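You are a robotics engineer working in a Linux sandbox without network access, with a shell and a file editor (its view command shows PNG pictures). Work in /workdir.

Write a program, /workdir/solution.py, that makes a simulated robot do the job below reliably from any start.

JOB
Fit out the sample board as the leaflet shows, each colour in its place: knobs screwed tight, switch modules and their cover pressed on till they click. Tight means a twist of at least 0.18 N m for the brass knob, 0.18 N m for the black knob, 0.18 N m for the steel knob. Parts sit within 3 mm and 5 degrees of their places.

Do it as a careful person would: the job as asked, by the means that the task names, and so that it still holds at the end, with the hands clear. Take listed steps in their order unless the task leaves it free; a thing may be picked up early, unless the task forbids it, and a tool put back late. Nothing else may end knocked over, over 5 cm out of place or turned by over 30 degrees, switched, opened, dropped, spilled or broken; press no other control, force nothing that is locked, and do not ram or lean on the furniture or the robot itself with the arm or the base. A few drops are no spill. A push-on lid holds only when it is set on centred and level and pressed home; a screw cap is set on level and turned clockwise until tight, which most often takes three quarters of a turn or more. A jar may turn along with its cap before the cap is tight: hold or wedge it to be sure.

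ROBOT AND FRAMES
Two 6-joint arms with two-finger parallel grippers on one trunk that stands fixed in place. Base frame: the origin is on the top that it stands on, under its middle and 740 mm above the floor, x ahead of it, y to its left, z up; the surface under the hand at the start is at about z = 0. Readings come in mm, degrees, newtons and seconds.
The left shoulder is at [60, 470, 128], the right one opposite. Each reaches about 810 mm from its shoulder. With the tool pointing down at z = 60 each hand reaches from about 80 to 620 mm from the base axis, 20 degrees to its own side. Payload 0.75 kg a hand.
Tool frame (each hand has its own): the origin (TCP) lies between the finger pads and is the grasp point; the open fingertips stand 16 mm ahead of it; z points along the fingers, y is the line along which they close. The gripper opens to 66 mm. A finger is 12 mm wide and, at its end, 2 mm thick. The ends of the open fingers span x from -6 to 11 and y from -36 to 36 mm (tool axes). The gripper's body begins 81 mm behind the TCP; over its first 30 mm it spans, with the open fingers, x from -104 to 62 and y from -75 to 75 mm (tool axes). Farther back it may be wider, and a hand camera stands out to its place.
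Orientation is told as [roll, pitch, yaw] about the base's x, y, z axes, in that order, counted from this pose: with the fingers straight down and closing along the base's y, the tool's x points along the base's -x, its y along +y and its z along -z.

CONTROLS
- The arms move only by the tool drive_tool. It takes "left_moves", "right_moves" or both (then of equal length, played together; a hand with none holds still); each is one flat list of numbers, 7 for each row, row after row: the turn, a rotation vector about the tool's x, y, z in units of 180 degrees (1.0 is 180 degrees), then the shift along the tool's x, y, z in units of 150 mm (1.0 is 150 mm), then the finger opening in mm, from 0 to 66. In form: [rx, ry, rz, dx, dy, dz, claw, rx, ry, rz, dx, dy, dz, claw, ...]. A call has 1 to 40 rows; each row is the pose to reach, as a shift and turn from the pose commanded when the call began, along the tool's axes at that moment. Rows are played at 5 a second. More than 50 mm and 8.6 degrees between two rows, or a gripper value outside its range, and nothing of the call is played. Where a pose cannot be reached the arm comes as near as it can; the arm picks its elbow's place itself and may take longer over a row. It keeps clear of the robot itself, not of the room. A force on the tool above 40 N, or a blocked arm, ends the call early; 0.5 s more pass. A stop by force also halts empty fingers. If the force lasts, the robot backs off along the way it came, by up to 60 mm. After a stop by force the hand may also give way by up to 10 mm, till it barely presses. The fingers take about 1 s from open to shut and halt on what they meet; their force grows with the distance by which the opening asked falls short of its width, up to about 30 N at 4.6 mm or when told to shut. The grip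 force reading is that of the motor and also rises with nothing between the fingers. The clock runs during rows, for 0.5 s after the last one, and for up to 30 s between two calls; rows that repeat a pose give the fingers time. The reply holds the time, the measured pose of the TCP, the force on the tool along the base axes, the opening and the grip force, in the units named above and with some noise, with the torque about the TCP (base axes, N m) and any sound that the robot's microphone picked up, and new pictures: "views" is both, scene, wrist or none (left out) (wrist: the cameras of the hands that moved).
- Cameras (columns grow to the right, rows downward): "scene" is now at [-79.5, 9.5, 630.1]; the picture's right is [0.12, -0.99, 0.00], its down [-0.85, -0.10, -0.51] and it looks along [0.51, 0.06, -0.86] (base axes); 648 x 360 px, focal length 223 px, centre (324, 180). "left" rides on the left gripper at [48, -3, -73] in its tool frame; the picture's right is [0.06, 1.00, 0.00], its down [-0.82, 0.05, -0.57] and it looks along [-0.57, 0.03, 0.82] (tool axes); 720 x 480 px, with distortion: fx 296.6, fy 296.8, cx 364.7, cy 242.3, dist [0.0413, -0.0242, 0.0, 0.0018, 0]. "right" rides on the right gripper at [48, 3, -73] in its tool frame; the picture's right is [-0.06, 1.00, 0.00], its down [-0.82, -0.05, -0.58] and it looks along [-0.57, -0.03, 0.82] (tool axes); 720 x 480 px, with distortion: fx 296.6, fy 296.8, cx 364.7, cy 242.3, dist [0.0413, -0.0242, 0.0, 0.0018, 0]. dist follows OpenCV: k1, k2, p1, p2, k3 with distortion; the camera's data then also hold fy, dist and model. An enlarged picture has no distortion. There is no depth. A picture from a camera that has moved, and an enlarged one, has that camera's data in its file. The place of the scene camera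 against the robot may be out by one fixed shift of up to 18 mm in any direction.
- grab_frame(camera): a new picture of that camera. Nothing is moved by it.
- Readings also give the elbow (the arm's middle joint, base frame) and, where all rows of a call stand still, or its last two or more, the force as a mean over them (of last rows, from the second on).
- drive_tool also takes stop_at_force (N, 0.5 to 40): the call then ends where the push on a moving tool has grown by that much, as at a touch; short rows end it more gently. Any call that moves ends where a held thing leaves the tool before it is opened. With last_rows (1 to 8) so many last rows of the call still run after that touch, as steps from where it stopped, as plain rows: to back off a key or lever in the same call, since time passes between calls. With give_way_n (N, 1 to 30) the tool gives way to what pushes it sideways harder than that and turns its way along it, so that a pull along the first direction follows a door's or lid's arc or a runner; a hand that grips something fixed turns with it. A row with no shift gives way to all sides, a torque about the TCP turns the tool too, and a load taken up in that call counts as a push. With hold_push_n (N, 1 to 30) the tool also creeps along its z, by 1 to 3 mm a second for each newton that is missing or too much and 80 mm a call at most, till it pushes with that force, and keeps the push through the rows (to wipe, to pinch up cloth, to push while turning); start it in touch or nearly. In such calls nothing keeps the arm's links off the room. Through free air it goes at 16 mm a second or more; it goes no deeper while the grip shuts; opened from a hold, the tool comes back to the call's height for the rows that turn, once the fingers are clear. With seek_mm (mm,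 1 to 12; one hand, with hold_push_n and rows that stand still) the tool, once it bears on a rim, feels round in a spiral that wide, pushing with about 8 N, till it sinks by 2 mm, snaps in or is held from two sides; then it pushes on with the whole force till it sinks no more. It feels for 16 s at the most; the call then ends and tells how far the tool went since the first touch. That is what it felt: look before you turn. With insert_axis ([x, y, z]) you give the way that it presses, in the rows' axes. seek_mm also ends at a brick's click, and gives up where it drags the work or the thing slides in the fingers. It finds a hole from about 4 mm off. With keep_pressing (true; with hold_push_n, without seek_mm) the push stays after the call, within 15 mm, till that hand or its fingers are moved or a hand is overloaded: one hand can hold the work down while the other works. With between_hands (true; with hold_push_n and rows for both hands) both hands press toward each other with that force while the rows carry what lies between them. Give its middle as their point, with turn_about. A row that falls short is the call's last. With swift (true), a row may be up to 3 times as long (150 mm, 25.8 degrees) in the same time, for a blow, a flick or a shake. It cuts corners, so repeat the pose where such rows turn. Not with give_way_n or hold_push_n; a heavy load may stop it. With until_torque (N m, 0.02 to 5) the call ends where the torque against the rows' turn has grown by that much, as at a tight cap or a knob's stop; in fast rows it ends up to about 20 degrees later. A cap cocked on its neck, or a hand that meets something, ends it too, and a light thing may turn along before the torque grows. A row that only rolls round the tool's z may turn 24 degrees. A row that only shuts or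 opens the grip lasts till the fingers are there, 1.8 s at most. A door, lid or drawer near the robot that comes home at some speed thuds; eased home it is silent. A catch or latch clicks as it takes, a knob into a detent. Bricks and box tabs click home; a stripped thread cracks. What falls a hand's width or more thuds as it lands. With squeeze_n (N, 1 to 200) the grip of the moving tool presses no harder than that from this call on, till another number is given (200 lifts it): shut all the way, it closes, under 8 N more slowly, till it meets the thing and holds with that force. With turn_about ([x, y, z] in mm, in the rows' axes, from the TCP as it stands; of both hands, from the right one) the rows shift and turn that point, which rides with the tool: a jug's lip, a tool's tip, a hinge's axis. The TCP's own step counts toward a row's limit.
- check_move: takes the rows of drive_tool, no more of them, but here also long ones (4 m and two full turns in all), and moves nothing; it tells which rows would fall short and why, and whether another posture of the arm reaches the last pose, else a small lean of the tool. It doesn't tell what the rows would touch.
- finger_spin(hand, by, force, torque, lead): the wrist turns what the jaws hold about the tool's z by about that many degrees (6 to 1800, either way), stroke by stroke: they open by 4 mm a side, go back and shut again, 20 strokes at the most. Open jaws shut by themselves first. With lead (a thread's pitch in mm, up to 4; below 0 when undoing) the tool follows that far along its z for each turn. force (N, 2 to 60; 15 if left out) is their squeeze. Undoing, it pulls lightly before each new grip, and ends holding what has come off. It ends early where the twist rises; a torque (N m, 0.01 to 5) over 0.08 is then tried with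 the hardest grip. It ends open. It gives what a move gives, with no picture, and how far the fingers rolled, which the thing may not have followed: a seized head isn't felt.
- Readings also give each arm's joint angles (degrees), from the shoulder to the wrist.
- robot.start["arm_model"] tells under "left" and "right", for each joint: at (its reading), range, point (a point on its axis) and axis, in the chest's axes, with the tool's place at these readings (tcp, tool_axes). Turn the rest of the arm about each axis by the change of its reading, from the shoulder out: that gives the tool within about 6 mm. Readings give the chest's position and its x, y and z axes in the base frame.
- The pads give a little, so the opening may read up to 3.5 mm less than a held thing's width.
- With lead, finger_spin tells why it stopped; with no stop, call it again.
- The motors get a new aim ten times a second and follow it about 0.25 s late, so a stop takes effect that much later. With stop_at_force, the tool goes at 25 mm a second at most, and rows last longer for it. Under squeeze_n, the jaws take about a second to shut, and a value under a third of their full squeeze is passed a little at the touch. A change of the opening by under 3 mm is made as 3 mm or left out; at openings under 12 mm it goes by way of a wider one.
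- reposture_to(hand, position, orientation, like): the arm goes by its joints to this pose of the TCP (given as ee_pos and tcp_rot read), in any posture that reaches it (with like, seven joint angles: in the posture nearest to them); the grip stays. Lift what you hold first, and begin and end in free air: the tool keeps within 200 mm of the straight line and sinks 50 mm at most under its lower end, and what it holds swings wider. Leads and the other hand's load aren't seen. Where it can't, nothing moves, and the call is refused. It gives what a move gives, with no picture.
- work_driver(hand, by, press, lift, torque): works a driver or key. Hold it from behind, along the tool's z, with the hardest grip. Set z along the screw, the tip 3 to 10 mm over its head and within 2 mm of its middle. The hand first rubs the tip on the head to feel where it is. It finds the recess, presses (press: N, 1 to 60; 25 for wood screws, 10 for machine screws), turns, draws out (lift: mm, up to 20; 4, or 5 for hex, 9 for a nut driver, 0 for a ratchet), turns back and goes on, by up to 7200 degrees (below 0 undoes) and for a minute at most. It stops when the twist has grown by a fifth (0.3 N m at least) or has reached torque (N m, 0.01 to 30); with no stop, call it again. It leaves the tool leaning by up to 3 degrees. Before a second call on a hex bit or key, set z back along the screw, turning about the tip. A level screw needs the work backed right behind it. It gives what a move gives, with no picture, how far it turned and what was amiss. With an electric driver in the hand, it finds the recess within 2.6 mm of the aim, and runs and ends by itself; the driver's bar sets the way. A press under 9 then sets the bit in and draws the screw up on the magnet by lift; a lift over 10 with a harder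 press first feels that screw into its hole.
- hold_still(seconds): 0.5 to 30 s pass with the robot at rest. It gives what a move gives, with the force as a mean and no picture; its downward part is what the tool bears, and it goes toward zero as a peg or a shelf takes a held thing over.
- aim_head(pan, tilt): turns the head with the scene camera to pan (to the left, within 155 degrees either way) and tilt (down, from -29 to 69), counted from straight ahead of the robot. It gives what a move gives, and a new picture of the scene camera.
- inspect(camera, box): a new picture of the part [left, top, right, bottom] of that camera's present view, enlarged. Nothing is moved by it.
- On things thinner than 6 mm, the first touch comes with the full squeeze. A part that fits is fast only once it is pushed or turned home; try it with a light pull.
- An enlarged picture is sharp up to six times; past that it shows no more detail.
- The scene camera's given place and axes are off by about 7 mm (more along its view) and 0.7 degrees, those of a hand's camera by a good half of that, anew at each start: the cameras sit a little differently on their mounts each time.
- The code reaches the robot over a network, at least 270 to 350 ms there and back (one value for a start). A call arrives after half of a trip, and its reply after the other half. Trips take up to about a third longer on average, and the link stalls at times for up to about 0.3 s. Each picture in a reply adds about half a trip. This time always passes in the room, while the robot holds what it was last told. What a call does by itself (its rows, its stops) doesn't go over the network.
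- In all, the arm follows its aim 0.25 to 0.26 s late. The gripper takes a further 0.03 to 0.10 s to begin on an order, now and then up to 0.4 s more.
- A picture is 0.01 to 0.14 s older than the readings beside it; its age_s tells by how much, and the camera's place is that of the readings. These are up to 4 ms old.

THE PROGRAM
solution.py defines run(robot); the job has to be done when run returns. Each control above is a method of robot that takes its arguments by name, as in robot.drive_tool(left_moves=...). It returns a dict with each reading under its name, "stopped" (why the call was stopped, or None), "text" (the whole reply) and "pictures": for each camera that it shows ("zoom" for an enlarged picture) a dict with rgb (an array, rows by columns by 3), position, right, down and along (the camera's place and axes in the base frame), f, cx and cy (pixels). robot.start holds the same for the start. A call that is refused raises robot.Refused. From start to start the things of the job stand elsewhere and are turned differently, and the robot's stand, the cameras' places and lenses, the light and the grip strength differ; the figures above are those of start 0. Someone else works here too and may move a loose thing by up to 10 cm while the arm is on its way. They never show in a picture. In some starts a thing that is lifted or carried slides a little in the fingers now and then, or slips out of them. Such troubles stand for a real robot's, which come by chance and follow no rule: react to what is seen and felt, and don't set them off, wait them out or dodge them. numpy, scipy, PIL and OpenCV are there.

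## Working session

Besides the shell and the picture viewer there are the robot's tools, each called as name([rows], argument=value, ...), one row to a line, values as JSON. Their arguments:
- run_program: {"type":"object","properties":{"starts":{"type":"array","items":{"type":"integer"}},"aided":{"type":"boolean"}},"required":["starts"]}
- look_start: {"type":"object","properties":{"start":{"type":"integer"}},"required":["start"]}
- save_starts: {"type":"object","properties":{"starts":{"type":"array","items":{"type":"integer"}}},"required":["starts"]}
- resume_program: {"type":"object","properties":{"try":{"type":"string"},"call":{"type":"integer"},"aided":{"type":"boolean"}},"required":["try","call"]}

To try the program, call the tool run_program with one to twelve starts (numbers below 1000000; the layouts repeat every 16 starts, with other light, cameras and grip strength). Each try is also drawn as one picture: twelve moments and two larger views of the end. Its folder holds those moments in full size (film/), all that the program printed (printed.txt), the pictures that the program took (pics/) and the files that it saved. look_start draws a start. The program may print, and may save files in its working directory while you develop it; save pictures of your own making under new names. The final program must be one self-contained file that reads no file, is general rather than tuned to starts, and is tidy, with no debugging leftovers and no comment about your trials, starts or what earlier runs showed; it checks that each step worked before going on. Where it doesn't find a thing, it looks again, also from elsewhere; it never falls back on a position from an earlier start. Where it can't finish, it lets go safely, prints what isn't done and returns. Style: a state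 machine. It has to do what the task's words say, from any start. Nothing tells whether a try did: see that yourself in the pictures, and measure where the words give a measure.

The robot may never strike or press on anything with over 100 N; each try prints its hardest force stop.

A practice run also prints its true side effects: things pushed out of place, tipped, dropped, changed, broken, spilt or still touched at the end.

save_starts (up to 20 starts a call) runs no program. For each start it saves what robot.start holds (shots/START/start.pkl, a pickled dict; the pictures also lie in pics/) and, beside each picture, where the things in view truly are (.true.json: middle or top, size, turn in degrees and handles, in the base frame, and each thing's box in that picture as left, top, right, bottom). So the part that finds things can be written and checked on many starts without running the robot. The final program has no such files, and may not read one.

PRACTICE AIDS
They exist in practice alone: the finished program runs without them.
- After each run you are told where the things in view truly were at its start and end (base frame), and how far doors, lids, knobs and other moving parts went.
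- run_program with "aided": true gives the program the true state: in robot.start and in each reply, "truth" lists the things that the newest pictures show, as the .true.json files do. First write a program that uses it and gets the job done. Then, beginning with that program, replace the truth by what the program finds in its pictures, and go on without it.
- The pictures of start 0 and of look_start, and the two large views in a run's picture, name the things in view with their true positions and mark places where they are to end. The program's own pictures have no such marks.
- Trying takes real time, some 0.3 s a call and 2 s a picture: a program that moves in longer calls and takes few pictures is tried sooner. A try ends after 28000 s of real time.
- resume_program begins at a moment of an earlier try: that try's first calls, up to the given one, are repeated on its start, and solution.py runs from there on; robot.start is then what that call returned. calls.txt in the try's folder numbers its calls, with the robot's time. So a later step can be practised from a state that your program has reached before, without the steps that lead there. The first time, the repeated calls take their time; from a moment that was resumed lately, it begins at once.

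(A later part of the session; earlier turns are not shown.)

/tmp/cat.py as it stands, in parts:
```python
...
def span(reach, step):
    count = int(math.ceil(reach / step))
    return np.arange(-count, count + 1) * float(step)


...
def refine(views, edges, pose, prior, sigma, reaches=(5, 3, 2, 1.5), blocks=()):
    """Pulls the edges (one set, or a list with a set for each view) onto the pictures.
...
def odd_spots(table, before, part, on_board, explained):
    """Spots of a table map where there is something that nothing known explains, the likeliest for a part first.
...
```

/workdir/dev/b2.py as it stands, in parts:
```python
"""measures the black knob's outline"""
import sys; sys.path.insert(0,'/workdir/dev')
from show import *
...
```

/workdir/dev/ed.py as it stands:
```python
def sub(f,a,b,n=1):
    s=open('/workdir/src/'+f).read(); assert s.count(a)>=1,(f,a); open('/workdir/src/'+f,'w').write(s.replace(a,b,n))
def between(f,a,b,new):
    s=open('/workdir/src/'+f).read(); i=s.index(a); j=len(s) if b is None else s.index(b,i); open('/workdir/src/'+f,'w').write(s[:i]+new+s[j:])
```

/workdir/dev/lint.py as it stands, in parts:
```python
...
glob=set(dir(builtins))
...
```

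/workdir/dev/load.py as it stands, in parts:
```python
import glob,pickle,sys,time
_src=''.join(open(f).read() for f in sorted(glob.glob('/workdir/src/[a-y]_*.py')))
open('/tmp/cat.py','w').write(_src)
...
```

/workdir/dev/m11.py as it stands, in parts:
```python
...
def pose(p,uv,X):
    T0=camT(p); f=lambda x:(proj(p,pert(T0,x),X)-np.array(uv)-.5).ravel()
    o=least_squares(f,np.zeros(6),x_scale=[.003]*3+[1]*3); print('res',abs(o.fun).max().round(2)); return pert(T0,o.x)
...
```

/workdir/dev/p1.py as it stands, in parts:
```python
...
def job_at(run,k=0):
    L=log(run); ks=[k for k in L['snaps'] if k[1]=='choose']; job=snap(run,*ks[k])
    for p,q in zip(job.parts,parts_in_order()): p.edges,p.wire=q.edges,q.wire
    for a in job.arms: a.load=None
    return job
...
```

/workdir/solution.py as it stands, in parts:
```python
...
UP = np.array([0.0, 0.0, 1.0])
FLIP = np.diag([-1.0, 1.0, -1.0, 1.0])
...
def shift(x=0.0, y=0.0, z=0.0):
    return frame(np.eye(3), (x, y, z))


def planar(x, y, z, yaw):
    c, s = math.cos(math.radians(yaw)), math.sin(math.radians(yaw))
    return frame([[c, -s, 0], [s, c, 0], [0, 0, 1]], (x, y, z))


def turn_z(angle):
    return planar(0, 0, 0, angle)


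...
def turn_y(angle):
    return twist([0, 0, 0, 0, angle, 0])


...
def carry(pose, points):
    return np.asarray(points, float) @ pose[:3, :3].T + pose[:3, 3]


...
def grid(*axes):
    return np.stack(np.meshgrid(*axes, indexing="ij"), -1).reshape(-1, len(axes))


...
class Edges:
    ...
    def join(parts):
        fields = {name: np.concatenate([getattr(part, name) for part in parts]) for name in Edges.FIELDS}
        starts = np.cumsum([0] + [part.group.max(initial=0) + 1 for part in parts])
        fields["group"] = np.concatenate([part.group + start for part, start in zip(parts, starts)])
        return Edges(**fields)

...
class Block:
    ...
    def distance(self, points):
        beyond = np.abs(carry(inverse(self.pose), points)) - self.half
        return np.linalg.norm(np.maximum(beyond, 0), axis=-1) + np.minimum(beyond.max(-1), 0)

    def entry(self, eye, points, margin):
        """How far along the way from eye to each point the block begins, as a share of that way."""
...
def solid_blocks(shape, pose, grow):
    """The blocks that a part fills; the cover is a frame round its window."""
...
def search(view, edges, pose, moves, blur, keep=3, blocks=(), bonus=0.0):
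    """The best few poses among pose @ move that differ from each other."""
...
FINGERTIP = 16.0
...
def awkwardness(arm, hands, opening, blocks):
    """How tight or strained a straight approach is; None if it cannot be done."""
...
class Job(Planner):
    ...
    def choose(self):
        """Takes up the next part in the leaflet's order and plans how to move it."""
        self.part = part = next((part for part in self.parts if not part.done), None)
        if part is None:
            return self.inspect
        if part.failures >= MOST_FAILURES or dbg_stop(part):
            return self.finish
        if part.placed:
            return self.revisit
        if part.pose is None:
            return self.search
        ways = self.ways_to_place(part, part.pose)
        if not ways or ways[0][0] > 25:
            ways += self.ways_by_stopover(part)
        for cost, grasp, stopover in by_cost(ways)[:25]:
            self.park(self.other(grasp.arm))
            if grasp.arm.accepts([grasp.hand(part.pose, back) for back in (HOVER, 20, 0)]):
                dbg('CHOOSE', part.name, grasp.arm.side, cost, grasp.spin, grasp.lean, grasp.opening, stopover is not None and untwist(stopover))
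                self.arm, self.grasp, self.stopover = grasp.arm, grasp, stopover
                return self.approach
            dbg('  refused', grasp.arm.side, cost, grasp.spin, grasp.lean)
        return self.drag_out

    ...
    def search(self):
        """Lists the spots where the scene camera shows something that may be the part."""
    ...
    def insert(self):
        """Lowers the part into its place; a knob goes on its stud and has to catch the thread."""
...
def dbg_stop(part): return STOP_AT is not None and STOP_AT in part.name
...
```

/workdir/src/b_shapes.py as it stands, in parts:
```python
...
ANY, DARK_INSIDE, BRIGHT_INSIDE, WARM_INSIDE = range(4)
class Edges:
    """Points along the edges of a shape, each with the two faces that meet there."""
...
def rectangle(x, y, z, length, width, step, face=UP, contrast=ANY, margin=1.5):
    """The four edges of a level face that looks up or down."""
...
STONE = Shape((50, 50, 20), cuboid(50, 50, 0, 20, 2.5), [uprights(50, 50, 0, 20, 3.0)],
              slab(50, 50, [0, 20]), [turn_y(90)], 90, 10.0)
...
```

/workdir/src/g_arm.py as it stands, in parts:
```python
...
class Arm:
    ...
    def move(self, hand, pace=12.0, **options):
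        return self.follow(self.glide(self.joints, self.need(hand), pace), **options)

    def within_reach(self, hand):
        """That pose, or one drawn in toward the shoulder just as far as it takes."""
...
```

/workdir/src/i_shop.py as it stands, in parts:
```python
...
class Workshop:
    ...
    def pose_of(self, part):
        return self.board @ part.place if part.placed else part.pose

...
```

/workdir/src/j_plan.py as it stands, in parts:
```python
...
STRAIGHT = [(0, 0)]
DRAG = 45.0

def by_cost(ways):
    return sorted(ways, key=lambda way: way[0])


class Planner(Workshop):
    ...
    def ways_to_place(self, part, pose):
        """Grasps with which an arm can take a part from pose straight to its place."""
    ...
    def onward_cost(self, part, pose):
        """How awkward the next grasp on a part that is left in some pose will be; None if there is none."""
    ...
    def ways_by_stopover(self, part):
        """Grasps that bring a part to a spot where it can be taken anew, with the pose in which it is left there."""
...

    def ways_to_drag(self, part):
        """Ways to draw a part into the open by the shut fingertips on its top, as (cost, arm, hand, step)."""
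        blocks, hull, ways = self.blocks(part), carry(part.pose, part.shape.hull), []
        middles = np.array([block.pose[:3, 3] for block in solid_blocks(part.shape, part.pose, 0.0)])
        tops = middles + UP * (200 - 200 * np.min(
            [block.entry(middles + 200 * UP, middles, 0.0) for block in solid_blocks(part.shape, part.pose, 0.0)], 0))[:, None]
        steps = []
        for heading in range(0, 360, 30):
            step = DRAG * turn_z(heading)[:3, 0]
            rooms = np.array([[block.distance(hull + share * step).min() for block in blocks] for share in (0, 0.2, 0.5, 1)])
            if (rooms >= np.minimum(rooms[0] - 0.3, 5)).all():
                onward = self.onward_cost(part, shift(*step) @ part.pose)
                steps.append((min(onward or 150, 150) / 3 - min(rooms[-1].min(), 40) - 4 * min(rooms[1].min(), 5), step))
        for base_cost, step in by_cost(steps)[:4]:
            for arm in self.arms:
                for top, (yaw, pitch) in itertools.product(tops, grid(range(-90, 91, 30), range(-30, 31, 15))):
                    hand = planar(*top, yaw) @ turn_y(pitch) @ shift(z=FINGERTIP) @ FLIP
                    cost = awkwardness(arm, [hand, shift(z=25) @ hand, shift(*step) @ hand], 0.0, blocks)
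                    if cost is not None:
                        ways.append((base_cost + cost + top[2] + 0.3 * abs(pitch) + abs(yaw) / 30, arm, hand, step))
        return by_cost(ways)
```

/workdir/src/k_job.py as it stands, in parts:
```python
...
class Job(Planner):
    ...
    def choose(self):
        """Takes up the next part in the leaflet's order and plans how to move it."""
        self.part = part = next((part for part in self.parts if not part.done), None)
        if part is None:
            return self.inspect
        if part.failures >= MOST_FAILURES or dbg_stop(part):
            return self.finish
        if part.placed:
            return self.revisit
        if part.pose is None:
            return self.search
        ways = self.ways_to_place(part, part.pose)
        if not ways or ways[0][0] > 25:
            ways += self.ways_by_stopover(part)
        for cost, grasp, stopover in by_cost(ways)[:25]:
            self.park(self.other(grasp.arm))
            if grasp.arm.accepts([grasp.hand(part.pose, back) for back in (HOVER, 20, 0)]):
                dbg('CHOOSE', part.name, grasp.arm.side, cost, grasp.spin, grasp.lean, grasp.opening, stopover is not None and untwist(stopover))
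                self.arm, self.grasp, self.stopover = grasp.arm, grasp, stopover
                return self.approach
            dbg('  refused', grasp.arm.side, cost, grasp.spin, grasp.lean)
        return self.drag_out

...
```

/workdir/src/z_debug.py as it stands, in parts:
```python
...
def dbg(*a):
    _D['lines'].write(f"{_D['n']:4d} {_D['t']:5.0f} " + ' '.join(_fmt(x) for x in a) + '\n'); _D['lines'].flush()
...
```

```bash
cd /workdir && cat > /tmp/e.py <<'E'
import sys; sys.path.insert(0,'/workdir/dev')
from ed import *
between('j_plan.py','    def ways_to_drag(self, part):',None,'''    def drag_steps(self, part):
        """The moves over the table that bring a part into the open and hit nothing, with their costs."""
        blocks, hull, steps = self.blocks(part), carry(part.pose, part.shape.hull), []
        for heading, length in grid(range(0, 360, 30), DRAGS):
            step = length * turn_z(heading)[:3, 0]
            rooms = np.array([[block.distance(hull + share * step).min() for block in blocks]
                              for share in (0, 10 / length, 0.4, 0.7, 1)])
            if (rooms >= np.minimum(rooms[0] - 0.3, 5)).all():
                onward = self.onward_cost(part, shift(*0.8 * step) @ part.pose)
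                room = min(rooms[-1].min(), 40) + 4 * min(rooms[1].min(), 5)
                steps.append((length / 9 - room + (100 if onward is None else onward / 3), step))
        return by_cost(steps)

    def ways_to_drag(self, part):
        """Ways to draw a part along by the shut fingertips on its top, as (cost, arm, hand, step)."""
        blocks, solids, ways = self.blocks(part), solid_blocks(part.shape, part.pose, 0.0), []
        middles = np.array([solid.pose[:3, 3] for solid in solids])
        depths = np.min([solid.entry(middles + 200 * UP, middles, 0.0) for solid in solids], 0)
        tops, turns = middles + 200 * np.outer(1 - depths, UP), grid(range(-90, 91, 30), range(-30, 31, 15))
        for (base_cost, step), arm in itertools.product(self.drag_steps(part)[:4], self.arms):
            for top, (yaw, pitch) in itertools.product(tops, turns):
                hand = planar(*top, yaw) @ turn_y(pitch) @ shift(z=FINGERTIP) @ FLIP
                cost = awkwardness(arm, [hand, shift(z=25) @ hand, shift(*step) @ hand], 0.0, blocks)
                if cost is not None:
                    ways.append((base_cost + cost + top[2] + 0.3 * abs(pitch) + abs(yaw) / 30, arm, hand, step))
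        return by_cost(ways)


''')
sub('j_plan.py','DRAG = 45.0','DRAGS = (45.0, 90.0)')
E
python3 /tmp/e.py && cat > dev/final.py <<'E'
"""final.py [OUT] : the clean single-file build"""
import glob,re,sys
src=''.join(open(f).read() for f in sorted(glob.glob('/workdir/src/[a-y]_*.py')))
src=src.replace(' or dbg_stop(part)','')
lines=[l for l in src.split('\n') if not re.search(r'\bdbg(_fit|_state)?\(',l)]
src='\n'.join(lines).rstrip('\n')+'\n'
assert 'dbg' not in src
out=sys.argv[1] if len(sys.argv)>1 else '/workdir/solution.py'
open(out,'w').write(src); compile(src,out,'exec'); print(src.count('\n'),'lines')
E
python3 dev/final.py /tmp/final.py && python3 dev/lint.py /tmp/final.py; cat dev/sum.py; cat dev/p1.py
```

```text
2401 lines
unused local choose cost
unused attrs []
unknown attrs ['Refused', '__dict__', 'along', 'as_euler', 'as_matrix', 'as_rotvec', 'contrast', 'default_rng', 'face_a', 'face_b', 'from_euler', 'from_matrix', 'group', 'normal', 'outline', 'outward', 'point', 'product', 'slack', 'start', 'x']
long lines [183, 267, 597, 1301, 1412, 1640, 1642, 1803, 1984, 2351]
"""sum.py RUNPREFIX : one line of summary and the setbacks for each start"""
import sys,glob,re
for d in sorted(glob.glob(f'/workdir/runs/{sys.argv[1]}*'),key=lambda d:int(d.split('start')[-1])):
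    try: T=open(d+'/trace.txt').read().split('\n')
    except OSError: print(d,'no trace'); continue
    P=open(d+'/printed.txt').read().strip().split('\n')
    print('==',d.split('/')[-1],T[-2][:11],P[-1][:150])
    k=0
    for l in T:
        if 'SETBACK' in l or 'Traceback' in l or 'Error' in l:
            k+=1
            if k<=int(sys.argv[2] if len(sys.argv)>2 else 6): print('   ',l[:150])
    if k>6: print('    ...',k)
from show import *
def job_at(run,k=0):
    L=log(run); ks=[k for k in L['snaps'] if k[1]=='choose']; job=snap(run,*ks[k])
    for p,q in zip(job.parts,parts_in_order()): p.edges,p.wire=q.edges,q.wire
    for a in job.arms: a.load=None
    return job
def lying(shape,tumble,x,y,yaw,floor=0):
    P=turn_z(yaw)@tumble@inverse(shape.middle); return shift(x,y,floor-carry(P,shape.hull)[:,2].min())@P
if __name__=='__main__':
  rng=np.random.default_rng(1)
  for run in sys.argv[1:]:
    job=job_at(run); o=[]
    for p in job.parts:
        t=time.time(); w=job.ways_to_place(p,p.pose); s=''
        if not w or w[0][0]>25: w+=job.ways_by_stopover(p); s='*'
        w=by_cost(w); o.append(f"{w[0][0]:.0f}{w[0][1].arm.side[0]}{s}({time.time()-t:.0f})" if w else p.name+' NONE')
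    print(run,*o)
    for p in (job.parts[0],job.parts[7],job.parts[10]):
        keep=p.pose
        for tb in p.shape.tumbles:
            p.pose=lying(p.shape,tb,*keep[:2,3],rng.uniform(0,360)); t=time.time()
            w=job.ways_to_place(p,p.pose); w2=job.ways_by_stopover(p)
            print('   ',p.name,round(tilt_of(tb)),len(w),len(w2),w2 and (round(w2[0][0]),w2[0][1].lean,w2[0][1].spin,w2[0][2][:3,3],round(tilt_of(w2[0][2]))),round(time.time()-t,1))
        p.pose=keep
```

```bash
cd /workdir && for n in 183 267 597 1301 1412 1640 1642 1803 1984 2351; do sed -n "$((n-1)),$((n+1))p" /tmp/final.py; echo ---; done
```

```text
def cuboid(length, width, bottom, top, step):
    return Edges.join([rectangle(0, 0, top, length, width, step), rectangle(0, 0, bottom, length, width, step * 1.5, -UP)])

---
                           rectangle(0, 0, 0, 30, 24, 2.5, -UP, DARK_INSIDE).peeping(0.24)]
                          + [line((x, -11, 27), (x, 11, 27), (x, 0, 0), UP, UP, 1.5, DARK_INSIDE) for x in (-0.55, 0.55)]),
               [uprights(35.6, 27.6, 15.3, 26.7, 2.0), uprights(30, 24, 0, 13, 2.5)],
---
    rough = [refine(close, edges, pose, guess, sigma, (9, 6, 4, 3, 2, 1.5), blocks) for pose in
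             search(overview, edges, guess, grid(span(21, 3), span(21, 3), span(2 * sigma[2], 8), span(3, 1.5)), 1.3, 4)]
    return max(rough, key=lambda fit: fit.strength)
---
        change = np.abs(last - first)
        length = math.hypot(math.radians(change[0]) * max(first[1], last[1]), change[1], change[2]) + 3 * change[3:5].sum()
        turn = abs(last[5] - first[5] - last[0] + first[0]) + change[3:5].sum()
---
class Grasp:
    """A way to take a part. grip is the hand's pose in the part's frame, and hold is that once the pads have aligned it."""

---
                if known:
                    moves, blur, sigma = grid(span(18, 2), span(18, 2), span(10, 5), span(3, 1.5)), 4, [15, 15, 15, 3, 3, 3]
                else:
---
                else:
                    moves, blur, sigma = grid(span(48, 4), span(48, 4), span(24, 8), span(9, 3)), 7, [30, 30, 30, 6, 6, 6]
                fit = locate(view, BOARD_EDGES, board, sigma, moves, blur, keep=3 if known else 8)
---
        elif part.shape is not COVER:
            spots += [(0.0, self.board @ stone.place @ shift(z=STONE.height)) for stone in self.parts[:4] if stone.placed]
        places = grid(np.arange(120, 520, 20.0), np.arange(-400, 401, 20.0), [8.0])
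---
                    known = self.explained() + self.board_blocks() + POLE_BLOCKS + BASE_BLOCKS
                    self.leads += [(table.views[0].eye, spot, None) for spot in odd_spots(table, None, self.part, [], known)[:1]]
        return self.examine
---
            if not part.placed:
                arm.move(arm.within_reach(shift(z=max(0.0, 75 - (arm.hand @ arm.held)[2, 3])) @ arm.hand), 6, learn=False)
                arm.restore_aim()
---
```

```bash
cd /workdir && cat > /tmp/e.py <<'E'
import sys; sys.path.insert(0,'/workdir/dev')
from ed import *
sub('b_shapes.py','''    return Edges.join([rectangle(0, 0, top, length, width, step), rectangle(0, 0, bottom, length, width, step * 1.5, -UP)])''','''    return Edges.join([rectangle(0, 0, top, length, width, step),
                       rectangle(0, 0, bottom, length, width, step * 1.5, -UP)])''')
sub('b_shapes.py','''(x, 0, 0), UP, UP, 1.5, DARK_INSIDE) for x in (-0.55, 0.55)]),''','''(x, 0, 0), UP, UP, 1.5, DARK_INSIDE)
                             for x in (-0.55, 0.55)]),''')
sub('d_survey.py','''    rough = [refine(close, edges, pose, guess, sigma, (9, 6, 4, 3, 2, 1.5), blocks) for pose in
             search(overview, edges, guess, grid(span(21, 3), span(21, 3), span(2 * sigma[2], 8), span(3, 1.5)), 1.3, 4)]
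''','''    moves = grid(span(21, 3), span(21, 3), span(2 * sigma[2], 8), span(3, 1.5))
    rough = [refine(close, edges, pose, guess, sigma, (9, 6, 4, 3, 2, 1.5), blocks)
             for pose in search(overview, edges, guess, moves, 1.3, 4)]
''')
sub('g_arm.py','''        length = math.hypot(math.radians(change[0]) * max(first[1], last[1]), change[1], change[2]) + 3 * change[3:5].sum()
''','''        length = math.hypot(math.radians(change[0]) * max(first[1], last[1]), *change[1:3]) + 3 * change[3:5].sum()
''')
sub('h_plan.py','''    """A way to take a part. grip is the hand's pose in the part's frame, and hold is that once the pads have aligned it."""''','''    """A way to take a part. grip is the hand's pose in the part's frame; hold is that once the pads have aligned it."""''')
sub('h_plan.py','''A way to take a part. grip is the hand's pose in the part's frame; hold is that once the pads have aligned it.''','''A way to take a part. grip is the hand's pose in the part's frame; hold is that once the pads align it.''')
sub('i_shop.py','''                    moves, blur, sigma = grid(span(18, 2), span(18, 2), span(10, 5), span(3, 1.5)), 4, [15, 15, 15, 3, 3, 3]
                else:
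                    moves, blur, sigma = grid(span(48, 4), span(48, 4), span(24, 8), span(9, 3)), 7, [30, 30, 30, 6, 6, 6]
''','''                    moves, blur = grid(span(18, 2), span(18, 2), span(10, 5), span(3, 1.5)), 4
                else:
                    moves, blur = grid(span(48, 4), span(48, 4), span(24, 8), span(9, 3)), 7
                sigma = np.repeat([15, 3] if known else [30, 6], 3)
''')
sub('j_plan.py','''            spots += [(0.0, self.board @ stone.place @ shift(z=STONE.height)) for stone in self.parts[:4] if stone.placed]
''','''            spots += [(0.0, self.pose_of(stone) @ shift(z=STONE.height)) for stone in self.parts[:4] if stone.placed]
''')
sub('k_job.py','''                    self.leads += [(table.views[0].eye, spot, None) for spot in odd_spots(table, None, self.part, [], known)[:1]]
''','''                    spots = odd_spots(table, None, self.part, [], known)
                    self.leads += [(table.views[0].eye, spot, None) for spot in spots[:1]]
''')
sub('k_job.py','''                arm.move(arm.within_reach(shift(z=max(0.0, 75 - (arm.hand @ arm.held)[2, 3])) @ arm.hand), 6, learn=False)
''','''                rise = max(0.0, 75 - (arm.hand @ arm.held)[2, 3])
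                arm.move(arm.within_reach(shift(z=rise) @ arm.hand), 6, learn=False)
''')
sub('k_job.py','for cost, grasp, stopover in by_cost(ways)[:25]:','for _, grasp, stopover in by_cost(ways)[:25]:')
sub('k_job.py',"grasp.arm.side, cost, grasp.spin, grasp.lean, grasp.opening","grasp.arm.side, _, grasp.spin, grasp.lean, grasp.opening")
sub('k_job.py',"dbg('  refused', grasp.arm.side, cost,","dbg('  refused', grasp.arm.side, _,")
E
python3 /tmp/e.py && python3 dev/final.py /tmp/final.py && python3 dev/lint.py /tmp/final.py && cd dev && timeout 500 python3 - <<'E'
from p2 import *
import glob
for run in ['023_start52','023_start60','023_start48']:
    job=job_at(run); o=[]
    for p in job.parts:
        t=time.time(); w=job.ways_to_place(p,p.pose); s=''
        if not w or w[0][0]>25: w+=job.ways_by_stopover(p); s='*'
        w=by_cost(w); o.append(f"{w[0][0]:.0f}{w[0][1].arm.side[0]}{s}({time.time()-t:.0f})" if w else p.name+' NONE')
    print(run,*o)
p=job.parts[-1]; t=time.time(); w=job.ways_to_drag(p); print(len(w),w[0][0],w[0][3],time.time()-t)
E
cd /workdir && bash dev/build.sh
```

```text
2407 lines
unused attrs []
unknown attrs ['Refused', '__dict__', 'along', 'as_euler', 'as_matrix', 'as_rotvec', 'contrast', 'default_rng', 'face_a', 'face_b', 'from_euler', 'from_matrix', 'group', 'normal', 'outline', 'outward', 'point', 'product', 'slack', 'start', 'x']
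long lines []
023_start52 24r*(0) 2r(0) 0r(0) 0r(0) 2l(0) 0l(0) green door NONE 1l(0) 0l(0) 42l*(1) 1r(0) 3r(0) 19r(0)
023_start60 33r*(0) 32r*(0) 0r(0) 0r(0) 10l(0) 2l(0) 9r(0) 7l(0) 0l(0) 32l*(1) 61r*(1) 0r(0) 1r(0)
023_start48 28r*(0) 0l(0) 4r(0) 0r(0) 3l(0) 0l(0) 50l*(0) 0l(0) 0l(0) 33l*(1) 23r(0) 1r(0) 0r(0)
543 -44.98878885505984 [-38.97  22.5    0.  ] 1.444258689880371
2522 ../solution.py
```

run_program(starts=[80,81,82,83,84,85,86,87,88,89,90,91], aided=false)

```text
start 80: the program ran to its end; ended at 1864 s after 1024 calls; force stops 0; side effects: none; picture: runs/026_start80/film.png
truly, at the start (base frame, mm): marble sample middle [529.0, -302.0, 10.0], turned 63.0 degrees; granite sample middle [140.0, 41.0, 10.0], turned -173.0 degrees; limestone sample middle [177.0, -358.0, 10.0], turned -46.0 degrees; terrazzo sample middle [540.0, -432.0, 10.0], turned -75.0 degrees; blue door sample middle [130.0, 283.0, 9.0], turned 103.0 degrees; white door sample middle [446.0, 315.0, 9.0], turned -105.0 degrees; green door sample middle [264.0, 321.0, 9.0], turned -69.0 degrees; brass knob middle [253.0, 399.0, 13.0], turned -167.0 degrees; black knob middle [396.0, 456.0, 13.0], turned 111.0 degrees; steel knob middle [366.0, 398.0, 13.0], turned 176.0 degrees; switch module middle [289.0, -298.0, 14.0], turned 3.0 degrees; switch module middle [523.0, -132.0, 14.0], turned 163.0 degrees; switch cover middle [403.0, -233.0, 5.0], turned 92.0 degrees; sample board middle [360.0, 35.0, 23.0], turned -90.0 degrees; leaflet middle [654.0, 35.0, 133.0], turned -90.0 degrees
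truly, at the end (base frame, mm): marble sample middle [293.0, 160.0, 31.0], turned 90.0 degrees; granite sample middle [293.0, 75.0, 31.0], turned 180.0 degrees; limestone sample middle [293.0, -10.0, 31.0], turned -90.0 degrees; terrazzo sample middle [293.0, -95.0, 31.0], turned -90.0 degrees; blue door sample middle [399.0, 160.0, 30.0], turned -90.0 degrees; white door sample middle [399.0, 75.0, 30.0], turned -90.0 degrees; green door sample middle [399.0, -10.0, 30.0], turned -90.0 degrees; brass knob middle [379.0, 160.0, 52.0], turned -176.0 degrees; black knob middle [379.0, 75.0, 52.0], turned 96.0 degrees; steel knob middle [379.0, -10.0, 52.0], turned -71.0 degrees; switch module middle [380.0, -95.0, 32.0], turned 90.0 degrees; switch module middle [417.0, -95.0, 32.0], turned -90.0 degrees; switch cover middle [399.0, -95.0, 32.0], turned 90.0 degrees
The sample board is fitted out.

start 81: the program ran to its end; ended at 2252 s after 1187 calls; force stops 0; side effects: none; picture: runs/026_start81/film.png
truly, at the start (base frame, mm): marble sample middle [397.0, -199.0, 10.0], turned -50.0 degrees; granite sample middle [148.0, -32.0, 10.0], turned 162.0 degrees; limestone sample middle [209.0, -205.0, 10.0], turned -153.0 degrees; terrazzo sample middle [425.0, -354.0, 10.0], turned -59.0 degrees; blue door sample middle [345.0, 407.0, 9.0], turned 38.0 degrees; white door sample middle [103.0, 68.0, 9.0], turned 3.0 degrees; green door sample middle [307.0, 291.0, 9.0], turned -109.0 degrees; brass knob middle [562.0, 418.0, 13.0], turned -32.0 degrees; black knob middle [412.0, 247.0, 13.0], turned 76.0 degrees; steel knob middle [166.0, 295.0, 13.0], turned -97.0 degrees; switch module middle [473.0, -219.0, 14.0], turned 143.0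 degrees; switch module middle [321.0, -235.0, 14.0], turned -145.0 degrees; switch cover middle [261.0, -350.0, 5.0], turned 169.0 degrees; sample board middle [360.0, 35.0, 23.0], turned -90.0 degrees; leaflet middle [604.0, 56.0, 133.0], turned -92.0 degrees
truly, at the end (base frame, mm): marble sample middle [292.0, 161.0, 31.0], turned -90.0 degrees; granite sample middle [293.0, 75.0, 31.0], turned -179.0 degrees; limestone sample middle [294.0, -10.0, 31.0], turned -180.0 degrees; terrazzo sample middle [294.0, -95.0, 31.0], turned -90.0 degrees; blue door sample middle [398.0, 161.0, 30.0], turned -90.0 degrees; white door sample middle [399.0, 76.0, 30.0], turned -90.0 degrees; green door sample middle [400.0, -9.0, 30.0], turned -90.0 degrees; brass knob middle [379.0, 161.0, 52.0], turned -43.0 degrees; black knob middle [379.0, 76.0, 52.0], turned 112.0 degrees; steel knob middle [380.0, -9.0, 52.0], turned 11.0 degrees; switch module middle [419.0, -94.0, 32.0], turned -90.0 degrees; switch module middle [382.0, -94.0, 32.0], turned -90.0 degrees; switch cover middle [400.0, -94.0, 32.0], turned 90.0 degrees
approach: the marble sample is not where it was
take: the right arm was stopped: stopped in row 5 (right hand): the held thing left the tool; the commanded pose is now the measured one
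The sample board is fitted out.

start 82: the program ran to its end; ended at 1777 s after 972 calls; force stops 0; side effects: none; picture: runs/026_start82/film.png
truly, at the start (base frame, mm): marble sample middle [352.0, -369.0, 10.0], turned 107.0 degrees; granite sample middle [42.0, -97.0, 10.0], turned 146.0 degrees; limestone sample middle [53.0, -186.0, 10.0], turned 32.0 degrees; terrazzo sample middle [259.0, -484.0, 10.0], turned 23.0 degrees; blue door sample middle [83.0, 296.0, 9.0], turned 5.0 degrees; white door sample middle [325.0, 196.0, 9.0], turned -96.0 degrees; green door sample middle [212.0, 392.0, 9.0], turned -82.0 degrees; brass knob middle [425.0, 242.0, 13.0], turned 164.0 degrees; black knob middle [105.0, 196.0, 13.0], turned -110.0 degrees; steel knob middle [420.0, 99.0, 13.0], turned 176.0 degrees; switch module middle [412.0, -172.0, 14.0], turned -105.0 degrees; switch module middle [516.0, -477.0, 14.0], turned -130.0 degrees; switch cover middle [460.0, -360.0, 5.0], turned 87.0 degrees; sample board middle [260.0, -65.0, 23.0], turned -90.0 degrees; leaflet middle [554.0, -65.0, 133.0], turned -90.0 degrees
truly, at the end (base frame, mm): marble sample middle [193.0, 61.0, 31.0], turned 90.0 degrees; granite sample middle [193.0, -24.0, 31.0], turned -180.0 degrees; limestone sample middle [194.0, -109.0, 31.0], turned 0.0 degrees; terrazzo sample middle [194.0, -194.0, 31.0], turned 0.0 degrees; blue door sample middle [299.0, 62.0, 30.0], turned -90.0 degrees; white door sample middle [300.0, -23.0, 30.0], turned -90.0 degrees; green door sample middle [300.0, -108.0, 30.0], turned -90.0 degrees; brass knob middle [279.0, 62.0, 52.0], turned 138.0 degrees; black knob middle [279.0, -23.0, 52.0], turned -149.0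 degrees; steel knob middle [280.0, -108.0, 52.0], turned -149.0 degrees; switch module middle [319.0, -193.0, 32.0], turned 90.0 degrees; switch module middle [282.0, -193.0, 32.0], turned -90.0 degrees; switch cover middle [301.0, -193.0, 32.0], turned 91.0 degrees
The sample board is fitted out.

start 83: the program ran to its end; ended at 2019 s after 1030 calls; force stops 0; side effects: none; picture: runs/026_start83/film.png
truly, at the start (base frame, mm): marble sample middle [460.0, -344.0, 10.0], turned 71.0 degrees; granite sample middle [235.0, -469.0, 10.0], turned -176.0 degrees; limestone sample middle [122.0, -330.0, 10.0], turned -174.0 degrees; terrazzo sample middle [322.0, -429.0, 10.0], turned 47.0 degrees; blue door sample middle [50.0, 146.0, 9.0], turned 24.0 degrees; white door sample middle [437.0, 244.0, 9.0], turned -90.0 degrees; green door sample middle [374.0, 375.0, 9.0], turned -48.0 degrees; brass knob middle [215.0, 274.0, 13.0], turned -17.0 degrees; black knob middle [159.0, 215.0, 13.0], turned -48.0 degrees; steel knob middle [414.0, 141.0, 13.0], turned -86.0 degrees; switch module middle [296.0, -357.0, 14.0], turned 72.0 degrees; switch module middle [39.0, -228.0, 14.0], turned -30.0 degrees; switch cover middle [416.0, -148.0, 5.0], turned -179.0 degrees; sample board middle [260.0, -65.0, 23.0], turned -90.0 degrees; leaflet middle [554.0, -65.0, 133.0], turned -90.0 degrees
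truly, at the end (base frame, mm): marble sample middle [191.0, 61.0, 31.0], turned -179.0 degrees; granite sample middle [191.0, -24.0, 31.0], turned -179.0 degrees; limestone sample middle [192.0, -109.0, 31.0], turned 91.0 degrees; terrazzo sample middle [193.0, -194.0, 31.0], turned 91.0 degrees; blue door sample middle [297.0, 62.0, 30.0], turned -89.0 degrees; white door sample middle [297.0, -23.0, 30.0], turned -89.0 degrees; green door sample middle [298.0, -108.0, 30.0], turned -89.0 degrees; brass knob middle [277.0, 62.0, 52.0], turned -25.0 degrees; black knob middle [278.0, -23.0, 52.0], turned -68.0 degrees; steel knob middle [279.0, -108.0, 52.0], turned -56.0 degrees; switch module middle [318.0, -193.0, 32.0], turned 91.0 degrees; switch module middle [281.0, -193.0, 32.0], turned -90.0 degrees; switch cover middle [299.0, -193.0, 32.0], turned 90.0 degrees
bring: the right arm was stopped: stopped in row 5 (right hand): the held thing left the tool; the commanded pose is now the measured one
The sample board is fitted out.

start 84: the program ran to its end; ended at 2561 s after 1320 calls; force stops 0; side effects: none; picture: runs/026_start84/film.png
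truly, at the start (base frame, mm): marble sample middle [348.0, -282.0, 10.0], turned -9.0 degrees; granite sample middle [500.0, -295.0, 10.0], turned -111.0 degrees; limestone sample middle [356.0, -370.0, 10.0], turned 81.0 degrees; terrazzo sample middle [128.0, -229.0, 10.0], turned 102.0 degrees; blue door sample middle [131.0, 160.0, 9.0], turned 173.0 degrees; white door sample middle [393.0, 234.0, 9.0], turned -87.0 degrees; green door sample middle [362.0, 439.0, 9.0], turned -138.0 degrees; brass knob middle [534.0, 320.0, 13.0], turned -5.0 degrees; black knob middle [172.0, 268.0, 13.0], turned -110.0 degrees; steel knob middle [533.0, 276.0, 13.0], turned -2.0 degrees; switch module middle [412.0, -231.0, 14.0], turned 80.0 degrees; switch module middle [268.0, -335.0, 14.0], turned 6.0 degrees; switch cover middle [222.0, -495.0, 5.0], turned 147.0 degrees; sample board middle [310.0, -15.0, 23.0], turned -90.0 degrees; leaflet middle [587.0, 1.0, 133.0], turned -90.0 degrees
truly, at the end (base frame, mm): marble sample middle [241.0, 111.0, 31.0], turned 0.0 degrees; granite sample middle [242.0, 26.0, 31.0], turned 0.0 degrees; limestone sample middle [242.0, -59.0, 31.0], turned 90.0 degrees; terrazzo sample middle [244.0, -144.0, 31.0], turned 90.0 degrees; blue door sample middle [347.0, 112.0, 30.0], turned -89.0 degrees; white door sample middle [348.0, 27.0, 30.0], turned -90.0 degrees; green door sample middle [348.0, -58.0, 30.0], turned -89.0 degrees; brass knob middle [327.0, 112.0, 52.0], turned -90.0 degrees; black knob middle [328.0, 27.0, 52.0], turned -140.0 degrees; steel knob middle [329.0, -58.0, 52.0], turned 9.0 degrees; switch module middle [331.0, -143.0, 32.0], turned 91.0 degrees; switch module middle [368.0, -143.0, 32.0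], turned 90.0 degrees; switch cover middle [349.0, -143.0, 32.0], turned 90.0 degrees
approach: the granite sample is not where it was
bring: the left arm was stopped: stopped in row 5 (left hand): the held thing left the tool; the commanded pose is now the measured one
approach: the black knob is not where it was
set_down: a pose is out of the left hand's reach
approach: the black knob is not where it was
The sample board is fitted out.

start 85: the program ran to its end; ended at 1778 s after 988 calls; force stops 0; side effects: none; picture: runs/026_start85/film.png
truly, at the start (base frame, mm): marble sample middle [547.0, -396.0, 10.0], turned -73.0 degrees; granite sample middle [443.0, -214.0, 10.0], turned -103.0 degrees; limestone sample middle [118.0, -192.0, 10.0], turned 121.0 degrees; terrazzo sample middle [287.0, -231.0, 10.0], turned -75.0 degrees; blue door sample middle [142.0, 321.0, 9.0], turned -165.0 degrees; white door sample middle [421.0, 323.0, 9.0], turned -85.0 degrees; green door sample middle [270.0, 284.0, 9.0], turned -89.0 degrees; brass knob middle [519.0, 326.0, 13.0], turned -149.0 degrees; black knob middle [297.0, 382.0, 13.0], turned -115.0 degrees; steel knob middle [555.0, 413.0, 13.0], turned 105.0 degrees; switch module middle [343.0, -420.0, 14.0], turned 33.0 degrees; switch module middle [215.0, -295.0, 14.0], turned -156.0 degrees; switch cover middle [586.0, -243.0, 5.0], turned -158.0 degrees; sample board middle [360.0, 35.0, 23.0], turned -90.0 degrees; leaflet middle [624.0, 55.0, 133.0], turned -96.0 degrees
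truly, at the end (base frame, mm): marble sample middle [292.0, 161.0, 31.0], turned -89.0 degrees; granite sample middle [292.0, 75.0, 31.0], turned 0.0 degrees; limestone sample middle [293.0, -10.0, 31.0], turned 90.0 degrees; terrazzo sample middle [293.0, -95.0, 31.0], turned -89.0 degrees; blue door sample middle [398.0, 161.0, 30.0], turned -90.0 degrees; white door sample middle [398.0, 77.0, 30.0], turned -90.0 degrees; green door sample middle [399.0, -9.0, 30.0], turned -90.0 degrees; brass knob middle [378.0, 161.0, 52.0], turned 162.0 degrees; black knob middle [378.0, 76.0, 52.0], turned -119.0 degrees; steel knob middle [379.0, -9.0, 52.0], turned 100.0 degrees; switch module middle [381.0, -94.0, 32.0], turned 90.0 degrees; switch module middle [418.0, -94.0, 32.0], turned -90.0 degrees; switch cover middle [400.0, -94.0, 32.0], turned -89.0 degrees
take: the left arm was stopped: stopped in row 5 (left hand): the held thing left the tool; the commanded pose is now the measured one
The sample board is fitted out.

start 86: the program ran to its end; ended at 1943 s after 1065 calls; force stops 0; side effects: none; picture: runs/026_start86/film.png
truly, at the start (base frame, mm): marble sample middle [141.0, -145.0, 10.0], turned 8.0 degrees; granite sample middle [287.0, -210.0, 10.0], turned 6.0 degrees; limestone sample middle [602.0, -277.0, 10.0], turned 165.0 degrees; terrazzo sample middle [374.0, -329.0, 10.0], turned 92.0 degrees; blue door sample middle [376.0, 304.0, 9.0], turned 62.0 degrees; white door sample middle [566.0, 301.0, 9.0], turned 160.0 degrees; green door sample middle [58.0, 247.0, 9.0], turned 138.0 degrees; brass knob middle [369.0, 441.0, 13.0], turned 2.0 degrees; black knob middle [468.0, 333.0, 13.0], turned -94.0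 degrees; steel knob middle [275.0, 372.0, 13.0], turned -147.0 degrees; switch module middle [547.0, -372.0, 14.0], turned -12.0 degrees; switch module middle [506.0, -316.0, 14.0], turned -178.0 degrees; switch cover middle [159.0, -251.0, 5.0], turned 113.0 degrees; sample board middle [360.0, 35.0, 23.0], turned -90.0 degrees; leaflet middle [610.0, 8.0, 133.0], turned -84.0 degrees
truly, at the end (base frame, mm): marble sample middle [288.0, 162.0, 31.0], turned 1.0 degrees; granite sample middle [290.0, 76.0, 31.0], turned 1.0 degrees; limestone sample middle [292.0, -9.0, 31.0], turned -89.0 degrees; terrazzo sample middle [293.0, -93.0, 31.0], turned 91.0 degrees; blue door sample middle [395.0, 163.0, 30.0], turned -89.0 degrees; white door sample middle [396.0, 79.0, 30.0], turned -89.0 degrees; green door sample middle [397.0, -7.0, 30.0], turned -89.0 degrees; brass knob middle [375.0, 163.0, 52.0], turned -4.0 degrees; black knob middle [376.0, 78.0, 52.0], turned -103.0 degrees; steel knob middle [377.0, -7.0, 52.0], turned -160.0 degrees; switch module middle [380.0, -92.0, 32.0], turned -89.0 degrees; switch module middle [417.0, -91.0, 32.0], turned -89.0 degrees; switch cover middle [399.0, -91.0, 32.0], turned 91.0 degrees
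take: the left arm was stopped: stopped in row 5 (left hand): the held thing left the tool; the commanded pose is now the measured one
The sample board is fitted out.

start 87: the program ran to its end; ended at 1943 s after 1041 calls; force stops 0; side effects: none; picture: runs/026_start87/film.png
truly, at the start (base frame, mm): marble sample middle [216.0, -418.0, 10.0], turned 6.0 degrees; granite sample middle [376.0, -322.0, 10.0], turned -40.0 degrees; limestone sample middle [168.0, -80.0, 10.0], turned -165.0 degrees; terrazzo sample middle [190.0, -235.0, 10.0], turned 7.0 degrees; blue door sample middle [233.0, 244.0, 9.0], turned -169.0 degrees; white door sample middle [436.0, 210.0, 9.0], turned -163.0 degrees; green door sample middle [517.0, 378.0, 9.0], turned -67.0 degrees; brass knob middle [319.0, 287.0, 13.0], turned 69.0 degrees; black knob middle [537.0, 274.0, 13.0], turned -89.0 degrees; steel knob middle [251.0, 365.0, 13.0], turned -124.0 degrees; switch module middle [105.0, -322.0, 14.0], turned 142.0 degrees; switch module middle [344.0, -425.0, 14.0], turned -147.0 degrees; switch cover middle [524.0, -367.0, 5.0], turned 121.0 degrees; sample board middle [360.0, -65.0, 23.0], turned -90.0 degrees; leaflet middle [601.0, -63.0, 133.0], turned -92.0 degrees
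truly, at the end (base frame, mm): marble sample middle [292.0, 59.0, 31.0], turned -1.0 degrees; granite sample middle [292.0, -27.0, 31.0], turned 0.0 degrees; limestone sample middle [292.0, -111.0, 31.0], turned 180.0 degrees; terrazzo sample middle [291.0, -196.0, 31.0], turned 0.0 degrees; blue door sample middle [398.0, 58.0, 30.0], turned -90.0 degrees; white door sample middle [398.0, -27.0, 30.0], turned -90.0 degrees; green door sample middle [398.0, -112.0, 30.0], turned -90.0 degrees; brass knob middle [378.0, 59.0, 52.0], turned -123.0 degrees; black knob middle [378.0, -26.0, 52.0], turned 32.0 degrees; steel knob middle [377.0, -111.0, 52.0], turned -41.0 degrees; switch module middle [416.0, -197.0, 32.0], turned 90.0 degrees; switch module middle [379.0, -196.0, 32.0], turned -91.0 degrees; switch cover middle [397.0, -196.0, 32.0], turned -90.0 degrees
The sample board is fitted out.

start 88: the program ran to its end; ended at 1836 s after 986 calls; force stops 0; side effects: none; picture: runs/026_start88/film.png
truly, at the start (base frame, mm): marble sample middle [582.0, -359.0, 10.0], turned -117.0 degrees; granite sample middle [168.0, -304.0, 10.0], turned 58.0 degrees; limestone sample middle [337.0, -261.0, 10.0], turned 42.0 degrees; terrazzo sample middle [365.0, -479.0, 10.0], turned 177.0 degrees; blue door sample middle [240.0, 246.0, 9.0], turned 56.0 degrees; white door sample middle [366.0, 284.0, 9.0], turned -86.0 degrees; green door sample middle [359.0, 444.0, 9.0], turned 175.0 degrees; brass knob middle [313.0, 352.0, 13.0], turned 51.0 degrees; black knob middle [466.0, 298.0, 13.0], turned -70.0 degrees; steel knob middle [186.0, 354.0, 13.0], turned -21.0 degrees; switch module middle [425.0, -238.0, 14.0], turned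 -22.0 degrees; switch module middle [459.0, -171.0, 14.0], turned 0.0 degrees; switch cover middle [230.0, -419.0, 5.0], turned -88.0 degrees; sample board middle [310.0, -15.0, 23.0], turned -90.0 degrees; leaflet middle [600.0, 2.0, 133.0], turned -90.0 degrees
truly, at the end (base frame, mm): marble sample middle [244.0, 110.0, 31.0], turned -90.0 degrees; granite sample middle [244.0, 25.0, 31.0], turned 90.0 degrees; limestone sample middle [243.0, -60.0, 31.0], turned 0.0 degrees; terrazzo sample middle [243.0, -145.0, 31.0], turned 180.0 degrees; blue door sample middle [350.0, 109.0, 30.0], turned -90.0 degrees; white door sample middle [349.0, 24.0, 30.0], turned -90.0 degrees; green door sample middle [349.0, -60.0, 30.0], turned -90.0 degrees; brass knob middle [330.0, 109.0, 52.0], turned 43.0 degrees; black knob middle [330.0, 24.0, 52.0], turned -86.0 degrees; steel knob middle [329.0, -61.0, 52.0], turned 97.0 degrees; switch module middle [330.0, -146.0, 32.0], turned -90.0 degrees; switch module middle [367.0, -146.0, 32.0], turned 90.0 degrees; switch cover middle [349.0, -146.0, 32.0], turned -90.0 degrees
approach: the marble sample is not where it was
The sample board is fitted out.

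start 89: the program ran to its end; ended at 1791 s after 954 calls; force stops 0; side effects: none; picture: runs/026_start89/film.png
truly, at the start (base frame, mm): marble sample middle [159.0, -28.0, 10.0], turned -58.0 degrees; granite sample middle [72.0, -285.0, 10.0], turned 40.0 degrees; limestone sample middle [486.0, -342.0, 10.0], turned 95.0 degrees; terrazzo sample middle [464.0, -491.0, 10.0], turned -28.0 degrees; blue door sample middle [302.0, 275.0, 9.0], turned 14.0 degrees; white door sample middle [520.0, 270.0, 9.0], turned 111.0 degrees; green door sample middle [482.0, 424.0, 9.0], turned 144.0 degrees; brass knob middle [394.0, 397.0, 13.0], turned -37.0 degrees; black knob middle [532.0, 185.0, 13.0], turned 166.0 degrees; steel knob middle [201.0, 59.0, 13.0], turned 89.0 degrees; switch module middle [225.0, -444.0, 14.0], turned -130.0 degrees; switch module middle [576.0, -357.0, 14.0], turned -51.0 degrees; switch cover middle [181.0, -293.0, 5.0], turned 168.0 degrees; sample board middle [360.0, -15.0, 23.0], turned -90.0 degrees; leaflet middle [636.0, -61.0, 133.0], turned -91.0 degrees
truly, at the end (base frame, mm): marble sample middle [289.0, 111.0, 31.0], turned -89.0 degrees; granite sample middle [291.0, 26.0, 31.0], turned 1.0 degrees; limestone sample middle [292.0, -58.0, 31.0], turned -179.0 degrees; terrazzo sample middle [294.0, -143.0, 31.0], turned 1.0 degrees; blue door sample middle [395.0, 113.0, 30.0], turned -89.0 degrees; white door sample middle [397.0, 28.0, 30.0], turned -89.0 degrees; green door sample middle [398.0, -57.0, 30.0], turned -89.0 degrees; brass knob middle [375.0, 113.0, 52.0], turned -45.0 degrees; black knob middle [377.0, 28.0, 52.0], turned -87.0 degrees; steel knob middle [378.0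, -57.0, 52.0], turned 170.0 degrees; switch module middle [381.0, -142.0, 32.0], turned -89.0 degrees; switch module middle [418.0, -141.0, 32.0], turned 91.0 degrees; switch cover middle [400.0, -142.0, 32.0], turned 91.0 degrees
The sample board is fitted out.

start 90: the program ran to its end; ended at 1851 s after 1009 calls; force stops 0; side effects: none; picture: runs/026_start90/film.png
truly, at the start (base frame, mm): marble sample middle [491.0, -464.0, 10.0], turned 14.0 degrees; granite sample middle [352.0, -334.0, 10.0], turned -143.0 degrees; limestone sample middle [134.0, -167.0, 10.0], turned -162.0 degrees; terrazzo sample middle [137.0, -278.0, 10.0], turned -73.0 degrees; blue door sample middle [417.0, 421.0, 9.0], turned 117.0 degrees; white door sample middle [377.0, 287.0, 9.0], turned 15.0 degrees; green door sample middle [79.0, 197.0, 9.0], turned -94.0 degrees; brass knob middle [231.0, 349.0, 13.0], turned -119.0 degrees; black knob middle [274.0, 245.0, 13.0], turned 149.0 degrees; steel knob middle [267.0, 472.0, 13.0], turned 90.0 degrees; switch module middle [277.0, -318.0, 14.0], turned 73.0 degrees; switch module middle [257.0, -379.0, 14.0], turned -116.0 degrees; switch cover middle [467.0, -317.0, 5.0], turned -58.0 degrees; sample board middle [310.0, -15.0, 23.0], turned -90.0 degrees; leaflet middle [565.0, -19.0, 133.0], turned -96.0 degrees
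truly, at the end (base frame, mm): marble sample middle [243.0, 110.0, 31.0], turned 0.0 degrees; granite sample middle [243.0, 24.0, 31.0], turned -180.0 degrees; limestone sample middle [244.0, -60.0, 31.0], turned -180.0 degrees; terrazzo sample middle [244.0, -145.0, 31.0], turned -90.0 degrees; blue door sample middle [349.0, 110.0, 30.0], turned -90.0 degrees; white door sample middle [350.0, 25.0, 30.0], turned -90.0 degrees; green door sample middle [349.0, -60.0, 30.0], turned -90.0 degrees; brass knob middle [329.0, 110.0, 52.0], turned -127.0 degrees; black knob middle [329.0, 25.0, 52.0], turned 137.0 degrees; steel knob middle [330.0, -60.0, 52.0], turned -159.0 degrees; switch module middle [331.0, -145.0, 32.0], turned 91.0 degrees; switch module middle [368.0, -145.0, 32.0], turned -90.0 degrees; switch cover middle [350.0, -145.0, 32.0], turned -90.0 degrees
approach: the white door is not where it was
The sample board is fitted out.

start 91: the program ran to its end; ended at 1896 s after 1040 calls; force stops 0; side effects: none; picture: runs/026_start91/film.png
truly, at the start (base frame, mm): marble sample middle [357.0, -321.0, 10.0], turned -17.0 degrees; granite sample middle [82.0, -307.0, 10.0], turned 155.0 degrees; limestone sample middle [268.0, -441.0, 10.0], turned 119.0 degrees; terrazzo sample middle [183.0, -268.0, 10.0], turned -73.0 degrees; blue door sample middle [216.0, 301.0, 9.0], turned -155.0 degrees; white door sample middle [376.0, 236.0, 9.0], turned -109.0 degrees; green door sample middle [134.0, 139.0, 9.0], turned -141.0 degrees; brass knob middle [280.0, 389.0, 13.0], turned 177.0 degrees; black knob middle [237.0, 173.0, 13.0], turned 78.0 degrees; steel knob middle [510.0, 274.0, 13.0], turned -160.0 degrees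; switch module middle [255.0, -338.0, 14.0], turned 174.0 degrees; switch module middle [539.0, -408.0, 14.0], turned -50.0 degrees; switch cover middle [648.0, -450.0, 5.0], turned -81.0 degrees; sample board middle [360.0, -65.0, 23.0], turned -90.0 degrees; leaflet middle [632.0, -88.0, 133.0], turned -95.0 degrees
truly, at the end (base frame, mm): marble sample middle [293.0, 60.0, 31.0], turned 0.0 degrees; granite sample middle [294.0, -25.0, 31.0], turned 90.0 degrees; limestone sample middle [293.0, -111.0, 31.0], turned 90.0 degrees; terrazzo sample middle [294.0, -195.0, 31.0], turned -89.0 degrees; blue door sample middle [399.0, 60.0, 30.0], turned -90.0 degrees; white door sample middle [399.0, -25.0, 30.0], turned -90.0 degrees; green door sample middle [400.0, -110.0, 30.0], turned -90.0 degrees; brass knob middle [379.0, 60.0, 52.0], turned 160.0 degrees; black knob middle [379.0, -25.0, 52.0], turned 155.0 degrees; steel knob middle [379.0, -110.0, 52.0], turned -79.0 degrees; switch module middle [381.0, -195.0, 32.0], turned 90.0 degrees; switch module middle [418.0, -195.0, 32.0], turned 90.0 degrees; switch cover middle [400.0, -195.0, 32.0], turned -90.0 degrees
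The sample board is fitted out.
```

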